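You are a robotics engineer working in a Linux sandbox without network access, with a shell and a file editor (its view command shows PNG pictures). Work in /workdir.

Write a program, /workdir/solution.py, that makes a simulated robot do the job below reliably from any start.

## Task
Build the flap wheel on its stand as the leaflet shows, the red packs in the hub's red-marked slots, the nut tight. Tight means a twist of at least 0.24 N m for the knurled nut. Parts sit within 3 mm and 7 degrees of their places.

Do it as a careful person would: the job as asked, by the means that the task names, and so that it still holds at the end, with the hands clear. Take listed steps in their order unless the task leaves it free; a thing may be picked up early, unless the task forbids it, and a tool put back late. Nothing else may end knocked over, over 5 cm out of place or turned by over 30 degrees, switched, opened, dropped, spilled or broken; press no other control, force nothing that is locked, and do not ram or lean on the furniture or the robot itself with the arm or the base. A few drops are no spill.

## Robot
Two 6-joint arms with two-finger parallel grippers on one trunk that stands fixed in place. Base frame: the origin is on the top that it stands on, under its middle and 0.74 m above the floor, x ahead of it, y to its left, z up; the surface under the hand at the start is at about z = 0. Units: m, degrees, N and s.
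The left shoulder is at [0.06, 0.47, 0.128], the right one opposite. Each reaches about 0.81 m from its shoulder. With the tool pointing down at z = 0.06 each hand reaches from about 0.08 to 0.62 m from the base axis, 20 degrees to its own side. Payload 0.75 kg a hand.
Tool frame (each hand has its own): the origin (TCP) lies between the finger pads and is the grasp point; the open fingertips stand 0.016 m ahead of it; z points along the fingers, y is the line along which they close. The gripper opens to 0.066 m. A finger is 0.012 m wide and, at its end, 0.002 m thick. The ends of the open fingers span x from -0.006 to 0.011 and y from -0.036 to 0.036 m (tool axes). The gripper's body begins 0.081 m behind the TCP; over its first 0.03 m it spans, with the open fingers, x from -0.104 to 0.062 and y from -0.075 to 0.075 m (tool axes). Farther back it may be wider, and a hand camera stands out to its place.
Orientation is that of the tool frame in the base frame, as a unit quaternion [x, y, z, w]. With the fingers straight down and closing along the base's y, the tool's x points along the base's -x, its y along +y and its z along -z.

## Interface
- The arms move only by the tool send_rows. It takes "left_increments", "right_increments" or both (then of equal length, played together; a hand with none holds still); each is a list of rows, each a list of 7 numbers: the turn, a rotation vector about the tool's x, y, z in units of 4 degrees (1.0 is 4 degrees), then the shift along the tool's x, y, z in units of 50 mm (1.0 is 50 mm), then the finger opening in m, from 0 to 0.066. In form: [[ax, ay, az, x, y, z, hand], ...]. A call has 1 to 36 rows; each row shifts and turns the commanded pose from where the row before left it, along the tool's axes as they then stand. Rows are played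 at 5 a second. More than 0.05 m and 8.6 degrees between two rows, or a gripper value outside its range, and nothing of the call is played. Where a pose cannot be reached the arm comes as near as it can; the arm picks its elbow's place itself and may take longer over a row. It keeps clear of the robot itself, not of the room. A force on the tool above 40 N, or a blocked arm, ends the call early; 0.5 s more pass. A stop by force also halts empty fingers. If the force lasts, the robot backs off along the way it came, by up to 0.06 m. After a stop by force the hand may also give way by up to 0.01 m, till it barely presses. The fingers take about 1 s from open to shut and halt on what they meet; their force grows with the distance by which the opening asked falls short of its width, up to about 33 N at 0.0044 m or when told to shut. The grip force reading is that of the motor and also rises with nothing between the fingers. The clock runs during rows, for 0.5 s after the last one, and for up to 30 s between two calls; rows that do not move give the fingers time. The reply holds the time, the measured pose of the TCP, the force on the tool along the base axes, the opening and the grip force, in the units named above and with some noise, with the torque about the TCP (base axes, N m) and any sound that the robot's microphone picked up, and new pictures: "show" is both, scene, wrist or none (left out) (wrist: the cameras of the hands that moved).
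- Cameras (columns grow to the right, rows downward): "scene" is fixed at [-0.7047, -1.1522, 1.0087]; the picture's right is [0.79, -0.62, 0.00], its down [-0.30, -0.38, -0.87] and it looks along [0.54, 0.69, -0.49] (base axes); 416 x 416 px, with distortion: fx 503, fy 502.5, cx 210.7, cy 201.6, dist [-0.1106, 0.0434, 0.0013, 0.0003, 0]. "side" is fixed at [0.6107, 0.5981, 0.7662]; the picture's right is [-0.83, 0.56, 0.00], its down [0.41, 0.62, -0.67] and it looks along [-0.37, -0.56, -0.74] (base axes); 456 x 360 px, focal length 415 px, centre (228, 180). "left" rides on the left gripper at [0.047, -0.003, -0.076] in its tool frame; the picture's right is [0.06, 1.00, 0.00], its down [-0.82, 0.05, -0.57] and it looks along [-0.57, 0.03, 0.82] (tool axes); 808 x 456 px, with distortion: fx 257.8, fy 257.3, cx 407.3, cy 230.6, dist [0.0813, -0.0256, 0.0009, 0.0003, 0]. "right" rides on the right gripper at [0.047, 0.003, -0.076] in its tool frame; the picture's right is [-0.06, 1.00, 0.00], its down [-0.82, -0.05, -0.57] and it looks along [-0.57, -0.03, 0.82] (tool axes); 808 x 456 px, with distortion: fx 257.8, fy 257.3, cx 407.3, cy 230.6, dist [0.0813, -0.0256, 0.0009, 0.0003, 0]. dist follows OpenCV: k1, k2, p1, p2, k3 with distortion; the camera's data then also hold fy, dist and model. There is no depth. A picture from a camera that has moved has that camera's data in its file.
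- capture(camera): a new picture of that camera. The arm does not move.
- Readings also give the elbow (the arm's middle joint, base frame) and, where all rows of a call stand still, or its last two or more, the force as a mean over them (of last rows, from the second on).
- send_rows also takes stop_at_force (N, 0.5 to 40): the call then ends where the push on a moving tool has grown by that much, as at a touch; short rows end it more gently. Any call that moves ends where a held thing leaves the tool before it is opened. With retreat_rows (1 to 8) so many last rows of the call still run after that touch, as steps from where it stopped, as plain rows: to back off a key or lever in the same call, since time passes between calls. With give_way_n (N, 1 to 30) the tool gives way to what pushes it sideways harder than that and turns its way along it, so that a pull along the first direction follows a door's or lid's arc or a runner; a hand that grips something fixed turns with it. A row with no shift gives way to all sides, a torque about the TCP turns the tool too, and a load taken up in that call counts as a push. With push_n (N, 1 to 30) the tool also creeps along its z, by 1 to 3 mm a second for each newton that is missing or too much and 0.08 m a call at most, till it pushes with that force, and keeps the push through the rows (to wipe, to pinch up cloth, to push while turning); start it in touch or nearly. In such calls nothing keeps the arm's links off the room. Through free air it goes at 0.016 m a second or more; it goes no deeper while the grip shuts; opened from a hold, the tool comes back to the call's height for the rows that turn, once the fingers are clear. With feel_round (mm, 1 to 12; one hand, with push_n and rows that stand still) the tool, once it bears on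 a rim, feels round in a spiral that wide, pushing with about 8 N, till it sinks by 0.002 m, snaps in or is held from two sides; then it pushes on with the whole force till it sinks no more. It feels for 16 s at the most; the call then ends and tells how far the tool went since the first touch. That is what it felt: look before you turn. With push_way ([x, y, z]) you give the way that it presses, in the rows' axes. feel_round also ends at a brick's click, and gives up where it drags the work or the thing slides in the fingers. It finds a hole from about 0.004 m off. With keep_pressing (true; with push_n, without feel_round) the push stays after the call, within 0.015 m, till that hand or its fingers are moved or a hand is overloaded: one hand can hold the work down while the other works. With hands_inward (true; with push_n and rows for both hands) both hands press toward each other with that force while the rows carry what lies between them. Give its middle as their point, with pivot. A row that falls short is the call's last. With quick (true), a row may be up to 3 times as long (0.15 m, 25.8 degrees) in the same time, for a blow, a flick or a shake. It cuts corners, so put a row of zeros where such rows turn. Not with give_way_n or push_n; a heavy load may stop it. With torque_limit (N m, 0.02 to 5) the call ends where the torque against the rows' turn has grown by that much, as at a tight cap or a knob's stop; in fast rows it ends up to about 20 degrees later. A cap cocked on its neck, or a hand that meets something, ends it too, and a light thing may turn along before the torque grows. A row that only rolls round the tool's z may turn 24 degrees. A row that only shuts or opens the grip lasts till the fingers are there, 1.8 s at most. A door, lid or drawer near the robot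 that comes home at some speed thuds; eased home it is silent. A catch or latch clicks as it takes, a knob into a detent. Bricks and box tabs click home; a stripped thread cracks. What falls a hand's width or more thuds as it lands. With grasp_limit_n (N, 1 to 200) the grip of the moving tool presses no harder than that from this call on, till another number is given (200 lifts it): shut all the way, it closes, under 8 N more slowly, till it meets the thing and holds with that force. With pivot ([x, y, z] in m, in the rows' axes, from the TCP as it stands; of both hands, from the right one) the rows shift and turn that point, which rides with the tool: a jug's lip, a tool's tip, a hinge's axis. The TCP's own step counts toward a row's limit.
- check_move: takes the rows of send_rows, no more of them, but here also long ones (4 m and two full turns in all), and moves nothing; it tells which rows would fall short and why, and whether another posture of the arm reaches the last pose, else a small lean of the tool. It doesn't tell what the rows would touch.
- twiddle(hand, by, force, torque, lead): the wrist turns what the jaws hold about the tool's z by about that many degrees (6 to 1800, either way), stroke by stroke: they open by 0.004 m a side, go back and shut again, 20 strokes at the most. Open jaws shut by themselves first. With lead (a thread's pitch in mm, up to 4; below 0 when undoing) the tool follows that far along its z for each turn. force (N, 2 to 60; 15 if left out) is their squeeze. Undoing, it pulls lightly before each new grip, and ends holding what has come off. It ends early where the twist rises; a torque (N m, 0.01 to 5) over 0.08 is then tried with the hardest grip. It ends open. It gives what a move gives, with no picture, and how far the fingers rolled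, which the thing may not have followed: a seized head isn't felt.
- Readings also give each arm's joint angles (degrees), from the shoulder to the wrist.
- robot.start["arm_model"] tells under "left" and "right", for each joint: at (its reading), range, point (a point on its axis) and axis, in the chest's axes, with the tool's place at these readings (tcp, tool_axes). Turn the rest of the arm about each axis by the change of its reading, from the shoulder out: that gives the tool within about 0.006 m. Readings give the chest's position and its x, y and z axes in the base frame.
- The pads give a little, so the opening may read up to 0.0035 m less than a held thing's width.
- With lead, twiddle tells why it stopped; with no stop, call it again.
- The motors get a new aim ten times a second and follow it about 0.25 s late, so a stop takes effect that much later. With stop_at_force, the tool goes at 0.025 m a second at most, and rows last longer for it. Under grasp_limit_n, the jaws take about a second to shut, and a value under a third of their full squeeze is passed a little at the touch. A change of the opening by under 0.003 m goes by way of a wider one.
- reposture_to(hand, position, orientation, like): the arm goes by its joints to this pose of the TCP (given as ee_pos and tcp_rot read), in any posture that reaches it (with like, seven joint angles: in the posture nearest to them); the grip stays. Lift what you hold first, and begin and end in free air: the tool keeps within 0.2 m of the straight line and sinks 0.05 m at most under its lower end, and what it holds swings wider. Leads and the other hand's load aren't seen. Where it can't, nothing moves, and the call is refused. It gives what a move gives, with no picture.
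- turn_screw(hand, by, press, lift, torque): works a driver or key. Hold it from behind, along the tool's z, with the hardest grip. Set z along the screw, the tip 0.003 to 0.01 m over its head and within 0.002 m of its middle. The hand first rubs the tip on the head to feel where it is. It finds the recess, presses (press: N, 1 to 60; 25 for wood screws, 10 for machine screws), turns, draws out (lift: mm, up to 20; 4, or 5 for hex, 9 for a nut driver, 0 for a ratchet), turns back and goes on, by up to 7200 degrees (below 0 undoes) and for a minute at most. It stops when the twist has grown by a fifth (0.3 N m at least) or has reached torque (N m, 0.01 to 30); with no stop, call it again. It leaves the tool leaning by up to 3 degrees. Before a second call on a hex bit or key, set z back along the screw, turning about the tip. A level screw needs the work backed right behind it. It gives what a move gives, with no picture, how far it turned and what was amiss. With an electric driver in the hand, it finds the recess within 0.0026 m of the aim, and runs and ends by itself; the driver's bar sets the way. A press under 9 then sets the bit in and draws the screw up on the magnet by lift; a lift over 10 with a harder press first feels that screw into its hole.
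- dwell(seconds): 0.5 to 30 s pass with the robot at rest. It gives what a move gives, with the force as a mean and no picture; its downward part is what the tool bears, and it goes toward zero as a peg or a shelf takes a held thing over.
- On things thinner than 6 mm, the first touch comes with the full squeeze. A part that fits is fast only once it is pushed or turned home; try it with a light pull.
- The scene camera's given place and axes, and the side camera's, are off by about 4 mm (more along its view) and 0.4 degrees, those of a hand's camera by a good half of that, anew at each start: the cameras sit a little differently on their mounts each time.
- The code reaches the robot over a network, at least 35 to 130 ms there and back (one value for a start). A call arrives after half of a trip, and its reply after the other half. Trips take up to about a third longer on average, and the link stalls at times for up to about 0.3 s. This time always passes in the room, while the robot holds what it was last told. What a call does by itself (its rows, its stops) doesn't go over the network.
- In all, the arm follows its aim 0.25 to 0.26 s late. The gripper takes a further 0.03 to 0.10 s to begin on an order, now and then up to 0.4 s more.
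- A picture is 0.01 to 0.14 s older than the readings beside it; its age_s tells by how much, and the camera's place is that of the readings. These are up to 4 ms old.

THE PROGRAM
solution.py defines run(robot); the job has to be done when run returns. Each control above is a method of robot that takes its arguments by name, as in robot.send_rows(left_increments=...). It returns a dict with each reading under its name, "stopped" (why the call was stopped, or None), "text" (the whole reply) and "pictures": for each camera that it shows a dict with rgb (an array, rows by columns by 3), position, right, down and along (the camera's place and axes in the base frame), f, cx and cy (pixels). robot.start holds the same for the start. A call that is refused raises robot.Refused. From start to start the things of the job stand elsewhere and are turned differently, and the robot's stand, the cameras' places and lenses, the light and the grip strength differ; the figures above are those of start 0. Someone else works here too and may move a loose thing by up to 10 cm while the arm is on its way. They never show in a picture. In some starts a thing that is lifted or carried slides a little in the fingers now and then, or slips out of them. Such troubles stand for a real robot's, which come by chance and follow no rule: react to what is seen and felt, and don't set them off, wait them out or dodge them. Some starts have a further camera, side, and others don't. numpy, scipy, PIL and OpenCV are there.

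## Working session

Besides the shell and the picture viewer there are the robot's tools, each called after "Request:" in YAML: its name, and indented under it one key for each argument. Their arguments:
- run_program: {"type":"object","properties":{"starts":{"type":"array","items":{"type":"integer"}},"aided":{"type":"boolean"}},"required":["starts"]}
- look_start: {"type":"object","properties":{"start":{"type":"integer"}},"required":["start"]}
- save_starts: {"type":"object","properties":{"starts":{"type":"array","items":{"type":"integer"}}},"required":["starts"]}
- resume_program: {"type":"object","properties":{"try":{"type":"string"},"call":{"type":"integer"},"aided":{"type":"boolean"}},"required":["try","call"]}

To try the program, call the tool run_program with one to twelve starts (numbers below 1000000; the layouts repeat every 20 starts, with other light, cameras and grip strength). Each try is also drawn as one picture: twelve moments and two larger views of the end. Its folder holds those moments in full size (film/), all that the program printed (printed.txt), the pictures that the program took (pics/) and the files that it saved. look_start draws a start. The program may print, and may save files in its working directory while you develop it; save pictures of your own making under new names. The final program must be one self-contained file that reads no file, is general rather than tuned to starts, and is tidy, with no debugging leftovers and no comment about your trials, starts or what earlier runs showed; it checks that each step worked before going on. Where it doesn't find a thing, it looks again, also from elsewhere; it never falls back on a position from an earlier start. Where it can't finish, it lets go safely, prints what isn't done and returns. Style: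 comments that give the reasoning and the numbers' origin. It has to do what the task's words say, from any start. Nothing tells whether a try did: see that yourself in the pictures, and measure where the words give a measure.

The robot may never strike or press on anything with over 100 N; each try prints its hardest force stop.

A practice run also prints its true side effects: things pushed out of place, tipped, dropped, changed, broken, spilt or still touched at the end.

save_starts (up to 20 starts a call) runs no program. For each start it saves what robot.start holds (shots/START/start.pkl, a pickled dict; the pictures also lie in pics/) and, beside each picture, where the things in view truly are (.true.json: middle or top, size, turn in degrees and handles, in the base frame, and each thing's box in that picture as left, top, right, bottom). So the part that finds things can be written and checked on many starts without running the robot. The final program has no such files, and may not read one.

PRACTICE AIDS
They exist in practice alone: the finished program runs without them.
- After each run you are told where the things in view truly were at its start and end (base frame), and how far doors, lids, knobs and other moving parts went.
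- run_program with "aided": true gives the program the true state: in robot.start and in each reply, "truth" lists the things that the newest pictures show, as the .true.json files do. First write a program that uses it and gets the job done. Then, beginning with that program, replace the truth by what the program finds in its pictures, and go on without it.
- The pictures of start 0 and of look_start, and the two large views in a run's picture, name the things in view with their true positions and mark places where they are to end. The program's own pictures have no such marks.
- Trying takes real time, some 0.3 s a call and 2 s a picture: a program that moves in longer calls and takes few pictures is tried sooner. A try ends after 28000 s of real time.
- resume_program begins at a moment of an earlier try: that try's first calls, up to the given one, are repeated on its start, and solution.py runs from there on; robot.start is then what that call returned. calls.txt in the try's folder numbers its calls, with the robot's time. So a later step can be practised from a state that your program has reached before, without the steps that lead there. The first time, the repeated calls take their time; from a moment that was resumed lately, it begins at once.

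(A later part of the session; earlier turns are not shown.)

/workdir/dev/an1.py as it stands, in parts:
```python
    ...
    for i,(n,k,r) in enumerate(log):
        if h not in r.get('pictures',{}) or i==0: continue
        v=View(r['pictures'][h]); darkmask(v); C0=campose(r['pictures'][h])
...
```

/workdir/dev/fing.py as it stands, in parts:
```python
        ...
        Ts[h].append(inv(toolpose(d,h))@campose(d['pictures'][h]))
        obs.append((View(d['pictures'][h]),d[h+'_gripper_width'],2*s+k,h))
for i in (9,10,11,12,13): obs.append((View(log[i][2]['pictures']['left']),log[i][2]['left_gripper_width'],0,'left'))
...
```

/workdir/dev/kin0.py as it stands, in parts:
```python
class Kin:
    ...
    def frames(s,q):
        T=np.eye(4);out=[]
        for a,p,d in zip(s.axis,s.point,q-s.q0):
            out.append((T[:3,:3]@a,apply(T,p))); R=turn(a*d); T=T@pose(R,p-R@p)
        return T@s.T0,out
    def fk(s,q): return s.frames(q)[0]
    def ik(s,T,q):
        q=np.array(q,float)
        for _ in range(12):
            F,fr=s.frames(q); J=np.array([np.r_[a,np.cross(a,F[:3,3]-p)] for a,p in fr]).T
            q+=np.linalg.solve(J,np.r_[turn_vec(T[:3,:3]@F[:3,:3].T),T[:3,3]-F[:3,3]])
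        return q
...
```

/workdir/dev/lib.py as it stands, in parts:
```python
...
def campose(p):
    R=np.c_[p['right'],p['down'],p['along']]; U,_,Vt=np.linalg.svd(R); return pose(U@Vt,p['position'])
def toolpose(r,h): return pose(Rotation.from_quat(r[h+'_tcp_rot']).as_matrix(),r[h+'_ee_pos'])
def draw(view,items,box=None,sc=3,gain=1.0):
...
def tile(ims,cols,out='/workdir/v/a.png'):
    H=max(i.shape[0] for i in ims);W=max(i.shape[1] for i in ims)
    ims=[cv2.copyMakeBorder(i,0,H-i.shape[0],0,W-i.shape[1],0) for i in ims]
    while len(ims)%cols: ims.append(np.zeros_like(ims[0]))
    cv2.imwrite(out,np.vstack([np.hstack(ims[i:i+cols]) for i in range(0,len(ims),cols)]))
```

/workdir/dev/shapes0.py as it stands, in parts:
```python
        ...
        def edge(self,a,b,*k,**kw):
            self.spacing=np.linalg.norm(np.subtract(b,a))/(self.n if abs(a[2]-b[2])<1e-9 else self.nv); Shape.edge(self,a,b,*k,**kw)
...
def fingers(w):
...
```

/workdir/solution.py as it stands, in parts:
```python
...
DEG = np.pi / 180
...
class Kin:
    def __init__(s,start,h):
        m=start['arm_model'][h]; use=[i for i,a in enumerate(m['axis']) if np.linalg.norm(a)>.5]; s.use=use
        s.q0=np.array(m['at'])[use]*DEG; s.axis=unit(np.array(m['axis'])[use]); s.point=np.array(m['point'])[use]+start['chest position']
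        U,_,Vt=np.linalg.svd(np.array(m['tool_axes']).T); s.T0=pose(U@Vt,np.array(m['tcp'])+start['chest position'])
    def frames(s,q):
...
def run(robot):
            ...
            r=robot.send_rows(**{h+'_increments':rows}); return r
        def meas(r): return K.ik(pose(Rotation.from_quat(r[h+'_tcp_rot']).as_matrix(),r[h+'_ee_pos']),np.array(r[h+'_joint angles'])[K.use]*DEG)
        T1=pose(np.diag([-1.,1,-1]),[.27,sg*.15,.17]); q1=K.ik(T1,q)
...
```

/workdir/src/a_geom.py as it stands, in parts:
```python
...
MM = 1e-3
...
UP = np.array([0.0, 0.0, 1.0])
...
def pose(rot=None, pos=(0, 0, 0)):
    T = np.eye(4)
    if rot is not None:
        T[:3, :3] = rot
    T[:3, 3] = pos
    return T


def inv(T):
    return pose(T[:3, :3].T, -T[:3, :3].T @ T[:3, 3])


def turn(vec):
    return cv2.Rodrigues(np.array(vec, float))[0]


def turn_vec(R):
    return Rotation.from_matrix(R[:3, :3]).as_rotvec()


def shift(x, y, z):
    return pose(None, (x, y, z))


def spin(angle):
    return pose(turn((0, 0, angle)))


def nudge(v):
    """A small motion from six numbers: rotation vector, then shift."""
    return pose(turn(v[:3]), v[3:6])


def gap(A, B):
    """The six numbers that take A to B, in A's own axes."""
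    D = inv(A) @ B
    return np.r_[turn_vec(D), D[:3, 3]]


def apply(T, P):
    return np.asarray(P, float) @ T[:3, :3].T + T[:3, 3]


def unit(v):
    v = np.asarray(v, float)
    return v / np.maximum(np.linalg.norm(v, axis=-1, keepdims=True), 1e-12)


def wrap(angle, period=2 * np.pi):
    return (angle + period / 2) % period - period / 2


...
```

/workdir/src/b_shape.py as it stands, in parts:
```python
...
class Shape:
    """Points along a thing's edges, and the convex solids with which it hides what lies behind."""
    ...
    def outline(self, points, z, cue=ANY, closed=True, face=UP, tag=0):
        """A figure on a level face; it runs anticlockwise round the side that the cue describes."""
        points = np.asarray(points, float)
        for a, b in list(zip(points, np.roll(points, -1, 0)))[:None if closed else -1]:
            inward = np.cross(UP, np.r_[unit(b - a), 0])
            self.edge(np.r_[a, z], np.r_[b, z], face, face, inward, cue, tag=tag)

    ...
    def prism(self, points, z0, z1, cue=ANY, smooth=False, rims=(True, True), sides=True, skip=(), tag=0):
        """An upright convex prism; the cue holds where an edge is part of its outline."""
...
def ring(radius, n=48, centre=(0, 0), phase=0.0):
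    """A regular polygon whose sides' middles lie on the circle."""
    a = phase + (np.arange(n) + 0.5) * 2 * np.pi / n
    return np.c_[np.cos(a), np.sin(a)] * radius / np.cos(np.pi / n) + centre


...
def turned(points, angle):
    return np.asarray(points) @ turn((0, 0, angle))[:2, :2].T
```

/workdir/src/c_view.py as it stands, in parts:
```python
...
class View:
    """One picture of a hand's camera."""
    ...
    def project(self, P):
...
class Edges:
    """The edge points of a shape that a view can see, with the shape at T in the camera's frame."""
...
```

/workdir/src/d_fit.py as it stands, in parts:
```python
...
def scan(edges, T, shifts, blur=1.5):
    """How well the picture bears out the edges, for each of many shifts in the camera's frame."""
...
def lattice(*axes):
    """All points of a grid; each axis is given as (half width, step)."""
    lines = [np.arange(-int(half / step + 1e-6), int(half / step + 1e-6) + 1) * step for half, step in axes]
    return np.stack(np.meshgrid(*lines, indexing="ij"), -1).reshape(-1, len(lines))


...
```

```bash
cd /workdir
cat > dev/an4.py <<'EOF'
exec(open('/workdir/dev/lib.py').read()); exec(open('/workdir/dev/kin0.py').read())
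log=pickle.load(open('/workdir/runs/004_start0/log.pkl','rb'))
out=pickle.load(open('/workdir/dev/an1.pkl','rb'))
np.set_printoptions(formatter={'float':lambda x:'%5.2f'%x})
h='left';K=Kin(log[0][2],h);L=[o for o in out if o['h']==h][:49];U=[];Tq=[];T2=[]
for o in L:
    r=log[o['i']][2]; F,fr=K.frames(o['q']); J=np.array([np.r_[a,np.cross(a,F[:3,3]-p)] for a,p in fr]).T
    U.append((o['q']-o['qc'])/DEG); Tq.append(J.T@np.r_[r[h+'_ft_torque'],r[h+'_force']]); T2.append(J.T@np.r_[r[h+'_ft_torque'],r[h+'_mean force']])
U=np.array(U);Tq=np.array(Tq);T2=np.array(T2)
for T in (Tq,T2):
  for j in range(6):
    a,b=np.polyfit(T[:,j],U[:,j],1); print(j,'deg/Nm %.3f off %.2f'%(a,b),'corr %.2f'%np.corrcoef(T[:,j],U[:,j])[0,1],'res %.3f'%np.std(U[:,j]-a*T[:,j]-b),'tau range',T[:,j].min().round(2),T[:,j].max().round(2))
for u,t in list(zip(U,T2))[:18]: print(u,t)
EOF
python3 dev/an4.py
```

```text
0 deg/Nm 0.368 off -0.05 corr 0.56 res 0.129 tau range -0.64 0.53
1 deg/Nm -0.052 off 0.29 corr -0.12 res 0.466 tau range -1.58 2.76
2 deg/Nm 0.119 off 0.13 corr 0.86 res 0.200 tau range -4.42 4.28
3 deg/Nm 0.036 off 0.12 corr 0.08 res 0.054 tau range -0.35 0.2
4 deg/Nm -0.087 off -0.01 corr -0.63 res 0.175 tau range -3.03 2.38
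5 deg/Nm 2.611 off -0.03 corr 0.52 res 0.113 tau range -0.04 0.05
0 deg/Nm 0.912 off -0.09 corr 0.76 res 0.101 tau range -0.21 0.31
1 deg/Nm -0.057 off 0.30 corr -0.13 res 0.465 tau range -1.41 2.33
2 deg/Nm 0.119 off 0.12 corr 0.86 res 0.198 tau range -4.31 3.93
3 deg/Nm 0.194 off 0.12 corr 0.26 res 0.052 tau range -0.15 0.13
4 deg/Nm -0.087 off -0.01 corr -0.63 res 0.173 tau range -2.95 2.28
5 deg/Nm 2.612 off -0.03 corr 0.52 res 0.113 tau range -0.04 0.05
[-0.01  0.39 -0.57 -0.02  0.43 -0.01] [ 0.21 -0.84 -2.51  0.00 -1.25 -0.02]
[ 0.09  0.14 -0.25 -0.02  0.37  0.09] [ 0.09 -0.54 -1.07 -0.06 -0.39 -0.02]
[ 0.11 -0.13  0.20  0.04  0.09  0.11] [ 0.28  0.63  2.05 -0.01  1.31 -0.04]
[ 0.11 -0.32  0.31  0.06 -0.09  0.10] [ 0.23  0.95  3.57 -0.05  2.21  0.00]
[ 0.08 -0.36  0.26  0.12 -0.09  0.06] [ 0.15  0.99  3.89 -0.04  2.28 -0.02]
[ 0.14 -0.50  0.57  0.06 -0.16  0.13] [ 0.11  0.87  3.68 -0.03  2.25  0.05]
[-0.06 -0.25  0.19  0.06 -0.03 -0.07] [ 0.05 -0.12  0.94 -0.10  0.84  0.00]
[-0.27 -0.06 -0.06  0.06  0.03 -0.28] [-0.07 -0.72 -1.56 -0.13 -0.81 -0.04]
[-0.30  0.22 -0.20  0.13  0.20 -0.20] [-0.09 -0.92 -2.63 -0.15 -1.33 -0.03]
[-0.27  0.33 -0.06  0.17  0.10 -0.18] [-0.11 -0.79 -3.19 -0.14 -1.79 -0.03]
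[-0.30  0.58 -0.24  0.15  0.29 -0.33] [ 0.02 -0.40 -3.43 -0.06 -2.19 -0.01]
[-0.23  0.75 -0.41  0.15  0.30 -0.25] [-0.15 -0.76 -3.78 -0.12 -2.32 -0.01]
[-0.25  0.96 -0.26  0.07  0.29 -0.26] [-0.03 -0.29 -4.25 -0.07 -2.86  0.00]
[-0.24  1.01 -0.22  0.07  0.19 -0.14] [-0.15 -0.18 -4.31 -0.10 -2.95 -0.03]
[-0.04  0.71  0.21  0.13 -0.04 -0.06] [-0.01  0.09 -3.20 -0.05 -2.24  0.00]
[ 0.21  0.46  0.52  0.03 -0.16  0.20] [-0.00  1.37  0.55 -0.04 -0.23  0.02]
[ 0.15  0.17  0.57  0.11 -0.27  0.13] [ 0.09  1.92  2.51 -0.01  0.76  0.05]
[ 0.17  0.59 -0.11  0.11 -0.00  0.15] [ 0.16  0.52 -0.93  0.04 -0.94  0.04]
```

```bash
cd /workdir; cat src/a_geom.py dev/kin0.py > solution.py; cat >> solution.py <<'EOF'
import pickle
np.set_printoptions(formatter={'float':lambda x:'%5.2f'%x},linewidth=250)
def run(robot):
    out={}
    h='left';sg=1
    K=Kin(robot.start,h); st={'T':pose(Rotation.from_quat(robot.start[h+'_tcp_rot']).as_matrix(),robot.start[h+'_ee_pos'])}
    q=K.q0.copy()
    def send(Ts):
        rows=[]
        for T in Ts:
            g=gap(st['T'],T); rows.append([float(x) for x in np.r_[g[:3]/DEG/4,g[3:]/.05,.066]]); st['T']=T
        return robot.send_rows(**{h+'_increments':rows})
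    def rec(k,r): out.setdefault(k,[]).append((st['T'],r))
    T1=pose(np.diag([-1.,1,-1]),[.27,sg*.15,.17]); q1=K.ik(T1,q)
    send([K.fk(q+(q1-q)*t) for t in np.linspace(0,1,30)[1:]])
    for i in range(40): rec('dwell',robot.dwell(seconds=1))
    for i in range(40): rec('zero',send([T1]))
    for i in range(60): rec('ramp',send([K.fk(q1+i*0.04*DEG)]))
    for i in range(30): rec('rep',send([K.fk(q1+a*DEG) for a in (0,0,0,.3,.6,.9,1.2,1.5,1.8,2.1,2.4,2.4)]))
    for i in range(30): rec('repfast',send([K.fk(q1+a*DEG) for a in (0,0,0,2.4,2.4,2.4)]))
    pickle.dump((robot.start,q1,out),open('log.pkl','wb'))
EOF
cat > dev/plot.py <<'EOF'
def plot(series,W=400,H=260,title=''):
    im=np.full((H,W,3),255,np.uint8); a=np.array(series,float); lo,hi=a.min(),a.max()+1e-9
    cols=[(0,0,255),(0,160,0),(255,0,0),(0,160,200),(200,0,200),(0,0,0),(128,128,128)]
    a=a.reshape(len(a),-1)
    for j in range(a.shape[1]):
        pts=np.c_[np.linspace(5,W-5,len(a)),H-10-(a[:,j]-lo)/(hi-lo)*(H-35)]
        cv2.polylines(im,[(pts*16).astype(np.int32)],False,cols[j%7],1,cv2.LINE_AA,4)
    cv2.putText(im,f'{title} {lo:.2f}..{hi:.2f}',(5,14),0,.45,(0,0,0),1); cv2.rectangle(im,(0,0),(W-1,H-1),(180,180,180)); return im
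EOF
cat > dev/an5.py <<'EOF'
exec(open('/workdir/dev/lib.py').read()); exec(open('/workdir/dev/kin0.py').read()); exec(open('/workdir/dev/plot.py').read())
start,q1,out=pickle.load(open(sorted(glob.glob('/workdir/runs/*/log.pkl'))[-1],'rb')); h='left'; K=Kin(start,h); A=[];B=[];C=[]
for k,L in out.items():
    A.append(plot([(toolpose(r,h)-T)[:3,3]*1e3 for T,r in L],330,title=k+' mm'))
    B.append(plot([(K.ik(toolpose(r,h),q1)-K.ik(T,q1))/DEG for T,r in L],330,title=k+' deg'))
    C.append(plot([r[h+'_force'] for T,r in L],330,title=k+' N'))
tile(A+B+C,len(A))
EOF
```

```text
(no output)
```

Request:
run_program:
  starts: [0]

```text
start 0: the program ran to its end; ended at 296 s after 201 calls; force stops 0; side effects: none; picture: runs/006_start0/film.png
truly, at the start (base frame, m): steel flange middle [0.126, 0.018, 0.004], turned -14.0 degrees; slotted hub middle [0.334, -0.337, 0.018], turned -46.0 degrees; red flap pack middle [0.248, 0.23, 0.018], turned -21.0 degrees; green flap pack middle [0.45, 0.007, 0.018], turned -86.0 degrees; red flap pack middle [0.367, 0.388, 0.018], turned 148.0 degrees; green flap pack middle [0.307, -0.111, 0.018], turned 165.0 degrees; red flap pack middle [0.089, 0.109, 0.018], turned 75.0 degrees; green flap pack middle [0.425, 0.201, 0.018], turned -40.0 degrees; red flap pack middle [0.131, 0.332, 0.018], turned 140.0 degrees; green flap pack middle [0.452, -0.208, 0.018], turned 8.0 degrees; blue cover plate middle [0.265, 0.293, 0.004], turned 179.0 degrees; black spacer middle [0.43, 0.089, 0.004], turned 3.0 degrees; knurled nut middle [0.13, -0.124, 0.009], turned 95.0 degrees; leaflet middle [0.602, 0.044, 0.133], turned -88.0 degrees
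truly, at the end (base frame, m): steel flange middle [0.126, 0.018, 0.004], turned -14.0 degrees; slotted hub middle [0.334, -0.337, 0.018], turned -46.0 degrees; red flap pack middle [0.248, 0.23, 0.018], turned -21.0 degrees; green flap pack middle [0.45, 0.007, 0.018], turned -86.0 degrees; red flap pack middle [0.367, 0.388, 0.018], turned 148.0 degrees; green flap pack middle [0.307, -0.111, 0.018], turned 165.0 degrees; red flap pack middle [0.089, 0.109, 0.018], turned 75.0 degrees; green flap pack middle [0.425, 0.201, 0.018], turned -40.0 degrees; red flap pack middle [0.131, 0.332, 0.018], turned 140.0 degrees; green flap pack middle [0.452, -0.208, 0.018], turned 8.0 degrees; blue cover plate middle [0.265, 0.293, 0.004], turned 179.0 degrees; black spacer middle [0.43, 0.089, 0.004], turned 3.0 degrees; knurled nut middle [0.13, -0.124, 0.009], turned 95.0 degrees; leaflet middle [0.602, 0.044, 0.133], turned -88.0 degrees
```

```bash
cd /workdir; python3 dev/an5.py
```

```text
(no output)
```

View /workdir/v/a.png

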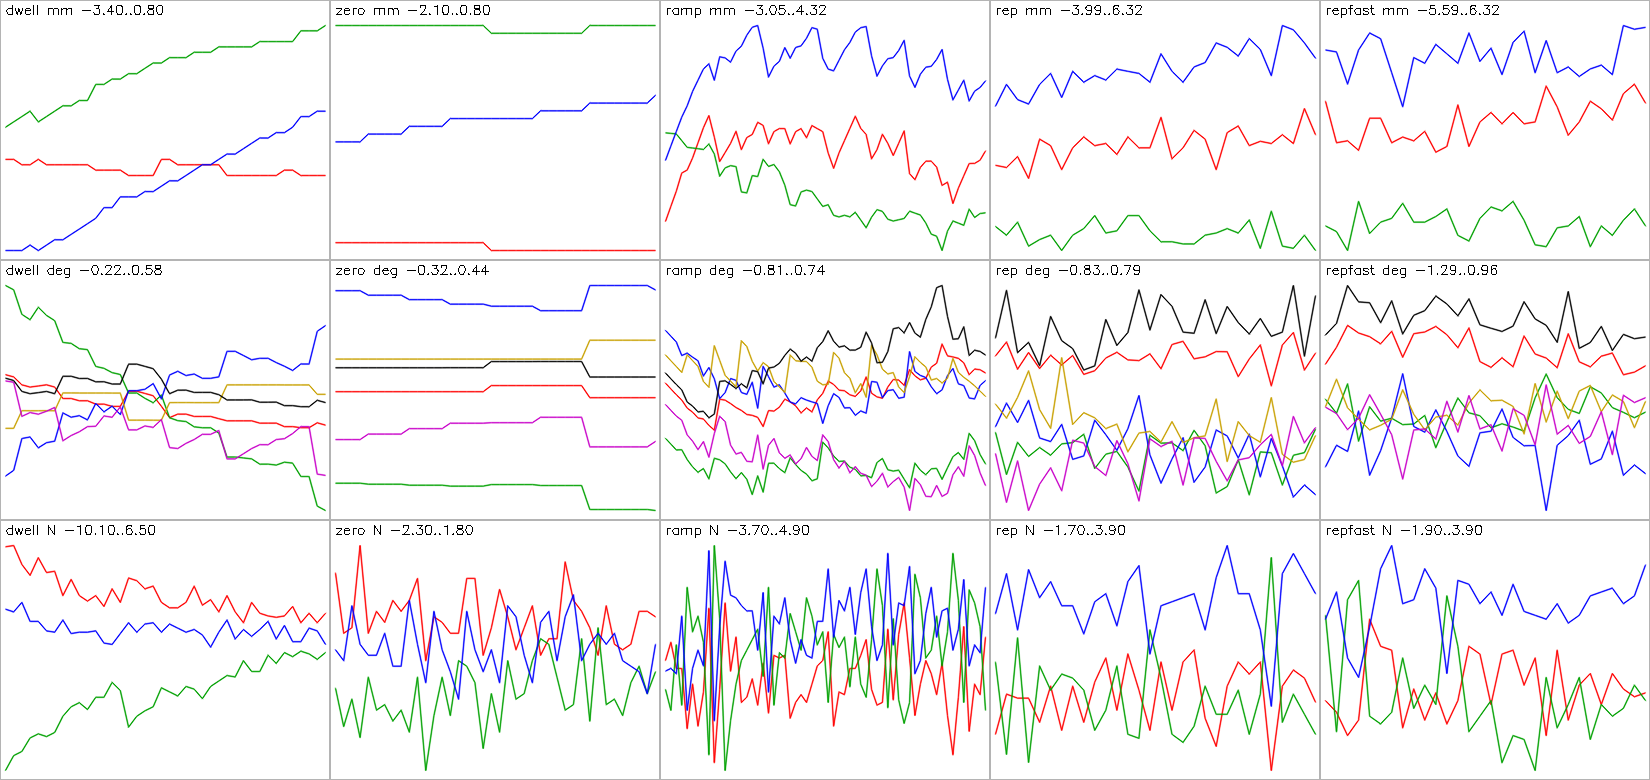

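```bash
cd /workdir; python3 - <<'EOF'
s=open('solution.py').read()
a=s.index("    for i in range(40): rec('dwell'")
s=s[:a]+'''    robot.dwell(seconds=30)
    def raw(rows,**k): return robot.send_rows(**{h+'_increments':[[0,0,0,x/50,0,0,.066] for x in rows]},**k)
    for i in range(25): rec('1e-4',raw([1e-4*(-1)**i,0,0,0]))
    for i in range(25): rec('0.05',raw([.05*(-1)**i,0,0,0]))
    for i in range(25): rec('0.3',raw([.3*(-1)**i,0,0,0]))
    for i in range(25): rec('0.3x16',raw([.3,-.3]*8+[0,0,0]))
    for i in range(25): rec('0.3 stop',raw([.3*(-1)**i,0,0,0],stop_at_force=20))
    for i in range(25):
        robot.reposture_to(hand=h,position=[float(x) for x in T1[:3,3]],orientation=[0,1,0,0]); rec('reposture',raw([0,0,0]))
    pickle.dump((robot.start,q1,out),open('log.pkl','wb'))
'''
open('solution.py','w').write(s)
EOF
sed -i "s/r\[h+'_force'\]/r[h+'_mean force']/; s/330/280/g" dev/an5.py
```

```text
(no output)
```

Request:
run_program:
  starts: [0]

```text
start 0: the program ran to its end; ended at 338 s after 177 calls; force stops 0; side effects: none; picture: runs/007_start0/film.png
truly, at the start (base frame, m): steel flange middle [0.126, 0.018, 0.004], turned -14.0 degrees; slotted hub middle [0.334, -0.337, 0.018], turned -46.0 degrees; red flap pack middle [0.248, 0.23, 0.018], turned -21.0 degrees; green flap pack middle [0.45, 0.007, 0.018], turned -86.0 degrees; red flap pack middle [0.367, 0.388, 0.018], turned 148.0 degrees; green flap pack middle [0.307, -0.111, 0.018], turned 165.0 degrees; red flap pack middle [0.089, 0.109, 0.018], turned 75.0 degrees; green flap pack middle [0.425, 0.201, 0.018], turned -40.0 degrees; red flap pack middle [0.131, 0.332, 0.018], turned 140.0 degrees; green flap pack middle [0.452, -0.208, 0.018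], turned 8.0 degrees; blue cover plate middle [0.265, 0.293, 0.004], turned 179.0 degrees; black spacer middle [0.43, 0.089, 0.004], turned 3.0 degrees; knurled nut middle [0.13, -0.124, 0.009], turned 95.0 degrees; leaflet middle [0.602, 0.044, 0.133], turned -88.0 degrees
truly, at the end (base frame, m): steel flange middle [0.126, 0.018, 0.004], turned -14.0 degrees; slotted hub middle [0.334, -0.337, 0.018], turned -46.0 degrees; red flap pack middle [0.248, 0.23, 0.018], turned -21.0 degrees; green flap pack middle [0.45, 0.007, 0.018], turned -86.0 degrees; red flap pack middle [0.367, 0.388, 0.018], turned 148.0 degrees; green flap pack middle [0.307, -0.111, 0.018], turned 165.0 degrees; red flap pack middle [0.089, 0.109, 0.018], turned 75.0 degrees; green flap pack middle [0.425, 0.201, 0.018], turned -40.0 degrees; red flap pack middle [0.131, 0.332, 0.018], turned 140.0 degrees; green flap pack middle [0.452, -0.208, 0.018], turned 8.0 degrees; blue cover plate middle [0.265, 0.293, 0.004], turned 179.0 degrees; black spacer middle [0.43, 0.089, 0.004], turned 3.0 degrees; knurled nut middle [0.13, -0.124, 0.009], turned 95.0 degrees; leaflet middle [0.602, 0.044, 0.133], turned -88.0 degrees
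```

```bash
cd /workdir; python3 dev/an5.py
```

```text
(no output)
```

View /workdir/v/a.png

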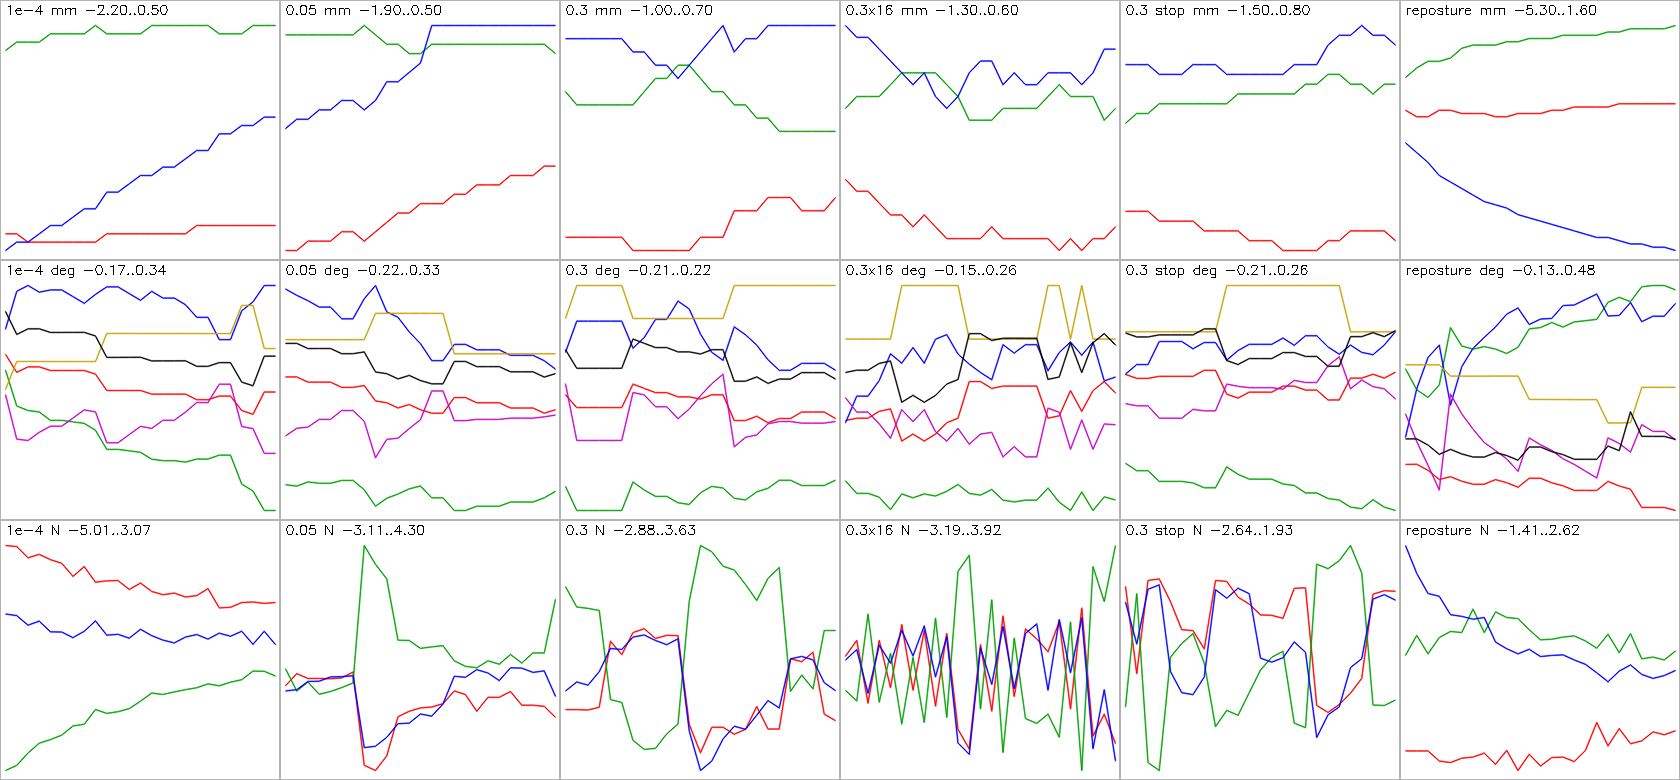

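```bash
cd /workdir
cat > src/e_arm.py <<'EOF'
# ---------------------------------------------------------------- the arms

DOWN = pose(np.diag([-1.0, 1.0, -1.0]))
OPEN = 0.066
# Half width of each joint's friction band: a joint only moves once its aim is this far ahead of it.
SLACK = np.array([0.19, 0.62, 0.42, 0.10, 0.24, 0.17]) * DEG
SCATTER = 0.06 * DEG  # a joint that is made to move lands about this far off its aim
ROW_SHIFT, ROW_TURN = 0.05, 4 * DEG  # units of send_rows


def hand_down(position, yaw=0.0, pitch=0.0):
    """A tool pose. At yaw 0 the camera is on the robot's side; pitch swings it over the fingertips."""
    return shift(*position) @ spin(yaw) @ pose(turn((0, pitch, 0))) @ DOWN


def angle_about(axis, a, b):
    return np.arctan2((np.cross(a, b) * axis).sum(-1), (a * b).sum(-1))


class Chain:
    """An arm's kinematics: waist, two parallel pitch joints and a wrist whose three axes meet."""

    def __init__(self, start, hand):
        model = start["arm_model"][hand]
        self.used = np.linalg.norm(model["axis"], axis=1) > 0.5
        self.q0 = np.array(model["at"])[self.used] * DEG
        self.limits = np.array(model["range"])[self.used] * DEG
        self.axes = unit(np.array(model["axis"])[self.used])
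        self.points = np.array(model["point"])[self.used] + start["chest position"]
        self.T0 = pose(Rotation.from_matrix(np.transpose(model["tool_axes"])).as_matrix(),
                       np.add(model["tcp"], start["chest position"]))
        self.shoulder, elbow, wrist = self.points[[1, 2, 4]]
        self.upper, self.fore = np.linalg.norm(elbow - self.shoulder), np.linalg.norm(wrist - elbow)
        self.wrist = apply(inv(self.T0), wrist)
        self.angles0, axes, _ = self.geometry(self.T0)
        self.signs = np.sign((np.array(axes) * self.axes).sum(1))

    def geometry(self, T):
        """The elbow-up posture for tool poses T: six angles, their axes, and the reach left over."""
        arm = T[..., :3, :3] @ self.wrist + T[..., :3, 3] - self.shoulder
        length = np.linalg.norm(arm, axis=-1)
        out = unit(arm * (1, 1, 0))
        across = np.cross(UP, out)
        a, b = self.upper, self.fore
        dip = np.arctan2(-arm[..., 2], (arm * out).sum(-1)) \
            - np.arccos(np.clip((a * a + length ** 2 - b * b) / (2 * a * length), -1, 1))
        bend = np.arccos(np.clip((length ** 2 - a * a - b * b) / (2 * a * b), -1, 1))
        fore = out * np.cos(dip + bend)[..., None] - UP * np.sin(dip + bend)[..., None]
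        tool = T[..., :3, 2]
        hinge = unit(np.cross(fore, tool))
        angles = [np.arctan2(out[..., 1], out[..., 0]), dip, bend, angle_about(fore, across, hinge),
                  angle_about(hinge, fore, tool), angle_about(tool, hinge, T[..., :3, 1])]
        return np.stack(angles, -1), [UP, across, across, fore, hinge, tool], a + b - length

    def joints(self, T):
        return wrap(self.q0 + self.signs * (self.geometry(T)[0] - self.angles0))

    def forward(self, q, jacobian=False):
        T, lines = np.eye(4), []
        for axis, point, angle in zip(self.axes, self.points, q - self.q0):
            lines.append((T[:3, :3] @ axis, apply(T, point)))
            R = turn(axis * angle)
            T = T @ pose(R, point - R @ point)
        T = T @ self.T0
        if not jacobian:
            return T
        axes, points = np.array(lines).transpose(1, 0, 2)
        return T, np.c_[axes, np.cross(axes, T[:3, 3] - points)].T


def error(T, goal):
    """Turn and shift from T to the goal, in the base's axes."""
    return np.r_[turn_vec(goal[:3, :3] @ T[:3, :3].T), goal[:3, 3] - T[:3, 3]]


class Arm:
    """One arm, worked in true poses: the joints' readings plus their offsets."""

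    def __init__(self, robot, hand):
        self.robot, self.hand = robot, hand
        self.chain = Chain(robot.start, hand)
        self.offsets = np.zeros(6)
        self.lead = np.zeros(6)  # how far each joint's aim is ahead of it
        self.grip = OPEN
        self.read(robot.start)
        picture = robot.start["pictures"][hand]
        axes = Rotation.from_matrix(np.c_[picture["right"], picture["down"], picture["along"]]).as_matrix()
        self.mount = inv(self.T) @ pose(axes, picture["position"])

    def read(self, reply):
        """Joint angles come in steps of 0.1 degree; the tool's place, in steps of 0.1 mm, refines them."""
        self.reply = reply
        self.width = reply[self.hand + "_gripper_width"]
        q = np.array(reply[self.hand + "_joint angles"])[self.chain.used] * DEG
        T, J = self.chain.forward(q, True)
        told = pose(Rotation.from_quat(reply[self.hand + "_tcp_rot"]).as_matrix(), reply[self.hand + "_ee_pos"])
        w = 1 / np.array([0.035 * DEG] * 3 + [0.04 * MM] * 3)
        A = np.vstack([J * w[:, None], np.eye(6) / (0.035 * DEG)])
        self.q = q + np.linalg.lstsq(A, np.r_[error(T, told) * w, np.zeros(6)], rcond=None)[0]

    @property
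    def T(self):
        return self.chain.forward(self.q + self.offsets)

    def joints(self, T):
        return wrap(self.chain.joints(T) - self.offsets)

    def reaches(self, T, spare=0.012):
        """Whether poses can be taken with some reach and some of each joint's range to spare."""
        q, (low, high) = self.joints(T), self.chain.limits.T
        inside = ((q > low + 4 * DEG) & (q < high - 4 * DEG)).all(-1)
        return inside & (self.chain.geometry(T)[2] > spare) & (q[..., 4] > 15 * DEG)

    def rows(self, aims):
        poses = [self.chain.forward(q) for q in [self.q + self.lead] + list(aims)]
        steps = [gap(a, b) / ([ROW_TURN] * 3 + [ROW_SHIFT] * 3) for a, b in zip(poses, poses[1:])]
        return [np.round(np.r_[step, self.grip], 7).tolist() for step in steps]

    def send(self, aims, look=False, **options):
        """Plays joint aims, one a row. True if all were played."""
        before = self.q
        reply = self.robot.send_rows(**{self.hand + "_increments": self.rows(aims)}, **options,
                                     **({"show": "wrist"} if look else {}))
        self.read(reply)
        done = not reply["stopped"] and "out of reach" not in reply["text"]
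        # The aim cannot be read back; but in free air no joint stays farther from it than its band.
        self.lead = np.clip(aims[-1] - self.q, -SLACK, SLACK) if done else np.zeros(6)
        return done

    def follow(self, path, relax=True, **options):
        """Takes the joints through a list of angles, each aim leading by the joint's friction band."""
        aims, last, lead = [], self.q, self.lead
        for q in path:
            lead = np.where(np.abs(q - last) > 0.02 * DEG, np.sign(q - last) * SLACK, lead)
            aims.append(q + lead)
            last = q
        while len(aims) > 34:
            if not self.send(aims[:34], **{k: v for k, v in options.items() if k != "look"}):
                return False
            aims = aims[34:]
        return self.send(aims + aims[-1:], **options)

    def settle(self, goal, within=(0.5 * DEG, 0.3 * MM, 1.0 * MM), tries=10):
        """Homes in on a pose. Every joint that moves adds its scatter, so as few as possible do."""
        w = 1 / np.repeat(within, (3, 2, 1))
        for n in range(tries + 1):
            T, J = self.chain.forward(self.q + self.offsets, True)
            miss, J = error(T, goal) * w, J * w[:, None]
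            if max(np.abs(miss).max(), np.hypot(*miss[3:5])) < 1 or n == tries:
                return n
            best = (np.inf, None)
            for code in range(1, 64):
                chosen = (code >> np.arange(6)) & 1 > 0
                step = np.zeros(6)
                step[chosen] = np.linalg.lstsq(J[:, chosen], miss, rcond=None)[0]
                cost = ((J @ step - miss) ** 2).sum() + ((J[:, chosen] * SCATTER) ** 2).sum()
                best = min(best, (cost, step), key=lambda pair: pair[0])
            step = best[1]
            self.send([self.q + step * 0.9 + np.sign(step) * SLACK * self.kappa])


EOF
cat src/a_geom.py src/e_arm.py > solution.py; cat >> solution.py <<'EOF'
np.set_printoptions(formatter={'float':lambda x:'%5.2f'%x},linewidth=250)
def run(robot):
    rng=np.random.default_rng(0)
    for h,sg in (('left',1),('right',-1)):
        a=Arm(robot,h)
        def go(T,n): q=a.joints(T); return a.follow([a.q+(q-a.q)*t for t in np.linspace(0,1,n+1)[1:]])
        T1=hand_down([.27,sg*.17,.15],.5,.1); print('ik',error(a.chain.forward(a.joints(T1)),T1)*1e3)
        go(T1,30); print('first',error(a.T,T1)/([DEG]*3+[MM]*3))
        for a.kappa in (1,.8,.6):
            N=[];E=[];E0=[]
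            for k in range(16):
                T=T1@nudge(rng.normal(0,1,6)*([2*DEG]*3+[10*MM]*3)); go(T,4); E0.append(error(a.T,T)/([DEG]*3+[MM]*3))
                N.append(a.settle(T,tries=15)); a.send([a.q]); a.read(robot.dwell(seconds=1)); E.append(error(a.T,T)/([DEG]*3+[MM]*3))
            print(h,a.kappa,N,'move',np.sqrt(np.mean(np.square(E0),0)),'after',np.sqrt(np.mean(np.square(E),0)))
EOF
```

```text
(no output)
```

Request:
run_program:
  starts: [3]

```text
start 3: the program ran to its end; ended at 929 s after 933 calls; force stops 0; side effects: none; picture: runs/008_start3/film.png
truly, at the start (base frame, m): steel flange middle [0.328, 0.201, 0.004], turned -86.0 degrees; slotted hub middle [0.241, 0.114, 0.018], turned -117.0 degrees; red flap pack middle [0.09, 0.054, 0.018], turned 17.0 degrees; green flap pack middle [0.099, -0.209, 0.018], turned -174.0 degrees; red flap pack middle [0.156, -0.029, 0.018], turned -49.0 degrees; green flap pack middle [0.347, -0.301, 0.018], turned 91.0 degrees; red flap pack middle [0.375, -0.024, 0.018], turned 27.0 degrees; green flap pack middle [0.313, -0.149, 0.018], turned -80.0 degrees; red flap pack middle [0.309, 0.396, 0.018], turned 100.0 degrees; green flap pack middle [0.322, -0.423, 0.018], turned 145.0 degrees; blue cover plate middle [0.441, 0.243, 0.004], turned 128.0 degrees; black spacer middle [0.401, 0.051, 0.004], turned 89.0 degrees; knurled nut middle [0.073, -0.154, 0.009], turned 128.0 degrees; wire brush middle [0.61, 0.47, 0.02], turned -82.0 degrees; parts bin middle [0.58, -0.57, 0.063], turned -90.0 degrees; leaflet middle [0.579, -0.11, 0.133], turned -82.0 degrees
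truly, at the end (base frame, m): steel flange middle [0.328, 0.201, 0.004], turned -86.0 degrees; slotted hub middle [0.241, 0.114, 0.018], turned -117.0 degrees; red flap pack middle [0.09, 0.054, 0.018], turned 17.0 degrees; green flap pack middle [0.099, -0.209, 0.018], turned -174.0 degrees; red flap pack middle [0.156, -0.029, 0.018], turned -49.0 degrees; green flap pack middle [0.347, -0.301, 0.018], turned 91.0 degrees; red flap pack middle [0.375, -0.024, 0.018], turned 27.0 degrees; green flap pack middle [0.313, -0.149, 0.018], turned -80.0 degrees; red flap pack middle [0.309, 0.396, 0.018], turned 100.0 degrees; green flap pack middle [0.322, -0.423, 0.018], turned 145.0 degrees; blue cover plate middle [0.441, 0.243, 0.004], turned 128.0 degrees; black spacer middle [0.401, 0.051, 0.004], turned 89.0 degrees; knurled nut middle [0.073, -0.154, 0.009], turned 128.0 degrees; leaflet middle [0.579, -0.11, 0.133], turned -82.0 degrees
ik [-0.97  0.18  0.10  0.03 -0.25  0.01]
first [-1.25  0.12  0.26  0.12 -0.82  4.72]
left 1 [5, 6, 10, 9, 15, 1, 7, 15, 2, 9, 15, 1, 2, 6, 1, 12] move [ 0.24  0.22  0.14  0.81  0.76  1.37] after [ 0.24  0.27  0.13  0.37  0.47  0.42]
left 0.8 [15, 12, 9, 5, 11, 0, 15, 4, 13, 15, 3, 7, 3, 5, 12, 9] move [ 0.21  0.17  0.17  0.87  0.98  0.88] after [ 0.29  0.23  0.16  0.29  0.32  0.50]
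left 0.6 [1, 15, 2, 1, 4, 1, 1, 1, 14, 3, 15, 7, 10, 0, 1, 2] move [ 0.19  0.17  0.17  0.74  0.96  1.14] after [ 0.24  0.27  0.23  0.40  0.38  0.95]
ik [ 0.10  0.06  0.06 -0.00  0.02  0.00]
first [ 0.70  0.20 -0.17  0.39  1.21  2.99]
right 1 [5, 5, 15, 4, 2, 12, 15, 2, 7, 2, 2, 2, 3, 2, 0, 8] move [ 0.18  0.22  0.19  0.78  0.71  1.31] after [ 0.11  0.28  0.15  0.36  0.35  0.60]
right 0.8 [0, 2, 2, 8, 9, 11, 11, 2, 15, 7, 2, 4, 15, 3, 4, 6] move [ 0.23  0.16  0.18  0.83  0.97  0.77] after [ 0.23  0.26  0.14  0.32  0.18  0.47]
right 0.6 [3, 4, 3, 7, 15, 14, 15, 12, 15, 1, 13, 1, 3, 5, 8, 5] move [ 0.23  0.16  0.12  0.76  0.62  1.25] after [ 0.30  0.23  0.13  0.30  0.33  0.77]
```

```bash
cd /workdir
sed -i 's/SLACK \* self.kappa/SLACK * 0.8/' src/e_arm.py
cat > src/f_parts.py <<'EOF'
# ---------------------------------------------------------------- the parts
# Sizes are those of the parts' visible edges, measured in close pictures from several sides.
# Each frame has its origin in the middle of the underside.

STUD_TOP = 105 * MM
PLATE_TOP = 10 * MM
HUB_HEIGHT, PACK_HEIGHT = 36 * MM, 35 * MM
PACK_RADIUS = 43.65 * MM  # a pack's middle from the spindle, with its root centred in the T-slot
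SEAT = dict(flange=30 * MM, hub=38 * MM, red=38 * MM, green=38 * MM, cover=74 * MM, spacer=82 * MM, nut=90 * MM)
HEIGHT = dict(flange=8 * MM, hub=HUB_HEIGHT, red=PACK_HEIGHT, green=PACK_HEIGHT, cover=8 * MM, spacer=8 * MM,
              nut=17 * MM)
WIDTH = dict(flange=58 * MM, hub=55 * MM, red=12 * MM, green=12 * MM, cover=58 * MM, spacer=26 * MM, nut=34 * MM)
PACKS = ("red", "green")
STEPS = ["flange", "hub"] + ["red"] * 4 + ["green"] * 4 + ["cover", "spacer", "nut"]  # the leaflet's order


def stand_shape():
    s = Shape(3 * MM)
    s.prism(box(-49.8, 49.8, -74.75, 74.75) * MM, 0, 9.4 * MM, DARK)
    s.outline(box(-44.9, -32.6, -45.4, 45.4) * MM, 9.4 * MM, LIGHT, tag=1)  # the label
    for x, y in box(-37.0, 37.0, -62.15, 62.15):
        s.prism(ring(4.97, 6, (x, y)) * MM, 9.4 * MM, 13.2 * MM, LIGHT, rims=(False, True), sides=False)
    s.prism(ring(19.65) * MM, 9.4 * MM, 29 * MM, smooth=True)
    s.prism(box(-6.5, 6.5, -6.5, 6.5) * MM, 29 * MM, 69.6 * MM)
    s.spacing = 2 * MM
    s.prism(ring(3.87, 24) * MM, 69.6 * MM, 102.5 * MM, smooth=True, rims=(False, False))
    s.prism(ring(3.0, 12) * MM, 102.5 * MM, 104.6 * MM, sides=False, rims=(False, True))
    return s.done()


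def hub_shape():
    s = Shape(1.6 * MM)
    s.prism(ring(27.65, 64) * MM, 0, HUB_HEIGHT, smooth=True, skip=range(7, 64, 8))
    s.outline(box(-6.95, 6.95, -6.95, 6.95) * MM, HUB_HEIGHT)
    slot = np.array([(27.5, 2.2), (22.47, 2.2), (22.47, 4.55), (14.57, 4.55)]) * MM
    for k in range(8):
        s.outline(turned(np.vstack([slot, slot[::-1] * (1, -1)]), k * np.pi / 4), HUB_HEIGHT, closed=False)
    for k in range(4):
        s.outline(turned(box(8.55, 13.75, -3.95, 3.95) * MM, k * np.pi / 2), HUB_HEIGHT, RED, tag=1)
    return s.done()


def pack_shape(colour):
    """Along x: the root, its neck, the clamp, and the flaps, whose ragged ends are left out."""
    s = Shape(1.5 * MM)
    s.prism(box(-28.15, -22.1, -3.7, 3.7) * MM, 0, PACK_HEIGHT, DARK)
    s.prism(box(-22.1, -13.9, -1.45, 1.45) * MM, 0, PACK_HEIGHT, DARK, skip=(1, 3), sides=False)
    s.prism(box(-13.9, -7.6, -4.85, 4.85) * MM, 0, PACK_HEIGHT, DARK)
    s.spacing = 2.5 * MM
    s.prism(np.array([(-7.6, -4.6), (27.9, -7.45), (27.9, 7.45), (-7.6, 4.6)]) * MM, 0, PACK_HEIGHT, colour,
            skip=(1, 3), tag=1)
    return s.done()


def disc_shape(radius, hole, height, cue=ANY):
    s = Shape(2 * MM)
    s.prism(ring(radius * MM), 0, height, cue, smooth=True)
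    s.outline(ring(hole * MM, 24), height, tag=1)
    return s.done()


def finger_shape(opening):
    """The straight edges of both fingers, in the tool's frame: tip, inner back edge, outer front edge."""
    s = Shape(1.7 * MM)
    for side in (-1, 1):
        for a, b, inward in (((6.5, 0, 16), (0.3, 0, 16), (0, 1, -1)),
                             ((-2.4, 0.26, 13.3), (-17.5, 4.41, -28.2), (1, 1, 0)),
                             ((8.7, 3.5, 13.6), (15.8, 18.0, -21.2), (-1, -1, 0))):
            a, b = ((np.array(p) * MM + (0, opening / 2, 0)) * (1, side, 1) for p in (a, b))
            s.edge(a, b, -UP, -UP, np.array(inward) * (1, side, 1), DARK)
    return s.done()


# Corners of the convex pieces that make up a finger's outline, in mm from the middle of its pad.
FINGER_PIECES = [[(8.3, 0, 16), (8.3, 2.6, 16), (-1.5, 0, 16), (-30, 7.8, -62), (20, 26, -42), (20, 5, -42)],
                 [(x, y, z) for x, z in ((17, -24), (23, -31), (30, -44), (32, -54), (0, -70), (-25, -70))
                  for y in (4.5, 27)]]

SHAPES = dict(stand=stand_shape(), hub=hub_shape(), red=pack_shape(RED), green=pack_shape(GREEN),
              flange=disc_shape(28.6, 10.9, 8 * MM), cover=disc_shape(28.65, 5.7, 8 * MM, BLUE),
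              spacer=disc_shape(12.7, 4.4, 8 * MM, DARK), nut=disc_shape(15.9, 4.4, 17 * MM))


def finger_mask(view, mount, opening):
    mask = np.zeros(view.blocked.shape, np.uint8)
    for side in (-1, 1):
        for piece in FINGER_PIECES:
            P = apply(inv(mount), (np.array(piece) * MM + (0, opening / 2, 0)) * (1, side, 1))
            cv2.fillConvexPoly(mask, cv2.convexHull(np.rint(view.project(P)).astype(np.int32)), 1)
    return cv2.dilate(mask, np.ones((7, 7), np.uint8)) > 0


def find_mount(view, told, opening):
    """The camera's true place on the hand, from the fingers in its picture. The told one is some mm off."""
    shape, T = finger_shape(opening), inv(told)
    shifts = lattice((9 * MM, 1.5 * MM), (9 * MM, 1.5 * MM), (18 * MM, 2 * MM))
    best = shifts[scan(Edges(view, shape, T), T, shifts, 2.5).argmax()]
    fit = Fit(lambda x: [(view, shape, inv(nudge(x)) @ T)], [0.2 * DEG] * 3 + [2 * MM, 2 * MM, 4 * MM],
              (8, 5, 3, 2, 1.5), np.r_[0, 0, 0, -best])
    return inv(fit.poses[0]), fit.quality[0]


EOF
cat > dev/t1.py <<'EOF'
exec(open('/workdir/dev/lib.py').read())
class R: pass
ims=[]
log=pickle.load(open('/workdir/runs/003_start0/log.pkl','rb'))
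cases=[(pickle.load(open(f'/workdir/shots/{s}/start.pkl','rb')),h) for s,h in ((1,'left'),(1,'right'))]+[(log[i][2],'left') for i in (11,13)]
for d,h in cases:
    v=View(d['pictures'][h]); M,q=find_mount(v,inv(toolpose(d,h))@campose(d['pictures'][h]),d[h+'_gripper_width']); print(q,M[:3,3])
    m=finger_mask(v,M,d[h+'_gripper_width']); im=draw(v,[],None,1,1.5); im[m,2]=160; ims.append(im[140:])
tile(ims,2)
EOF
python3 dev/t1.py
```

```text
0.9060121746817934 [ 0.0493 -0.0016 -0.0819]
0.9299327375495873 [ 0.0454  0.0019 -0.0743]
0.9388113414906779 [ 0.046  -0.0011 -0.0754]
0.9127894608659588 [ 0.046  -0.001  -0.0753]
```

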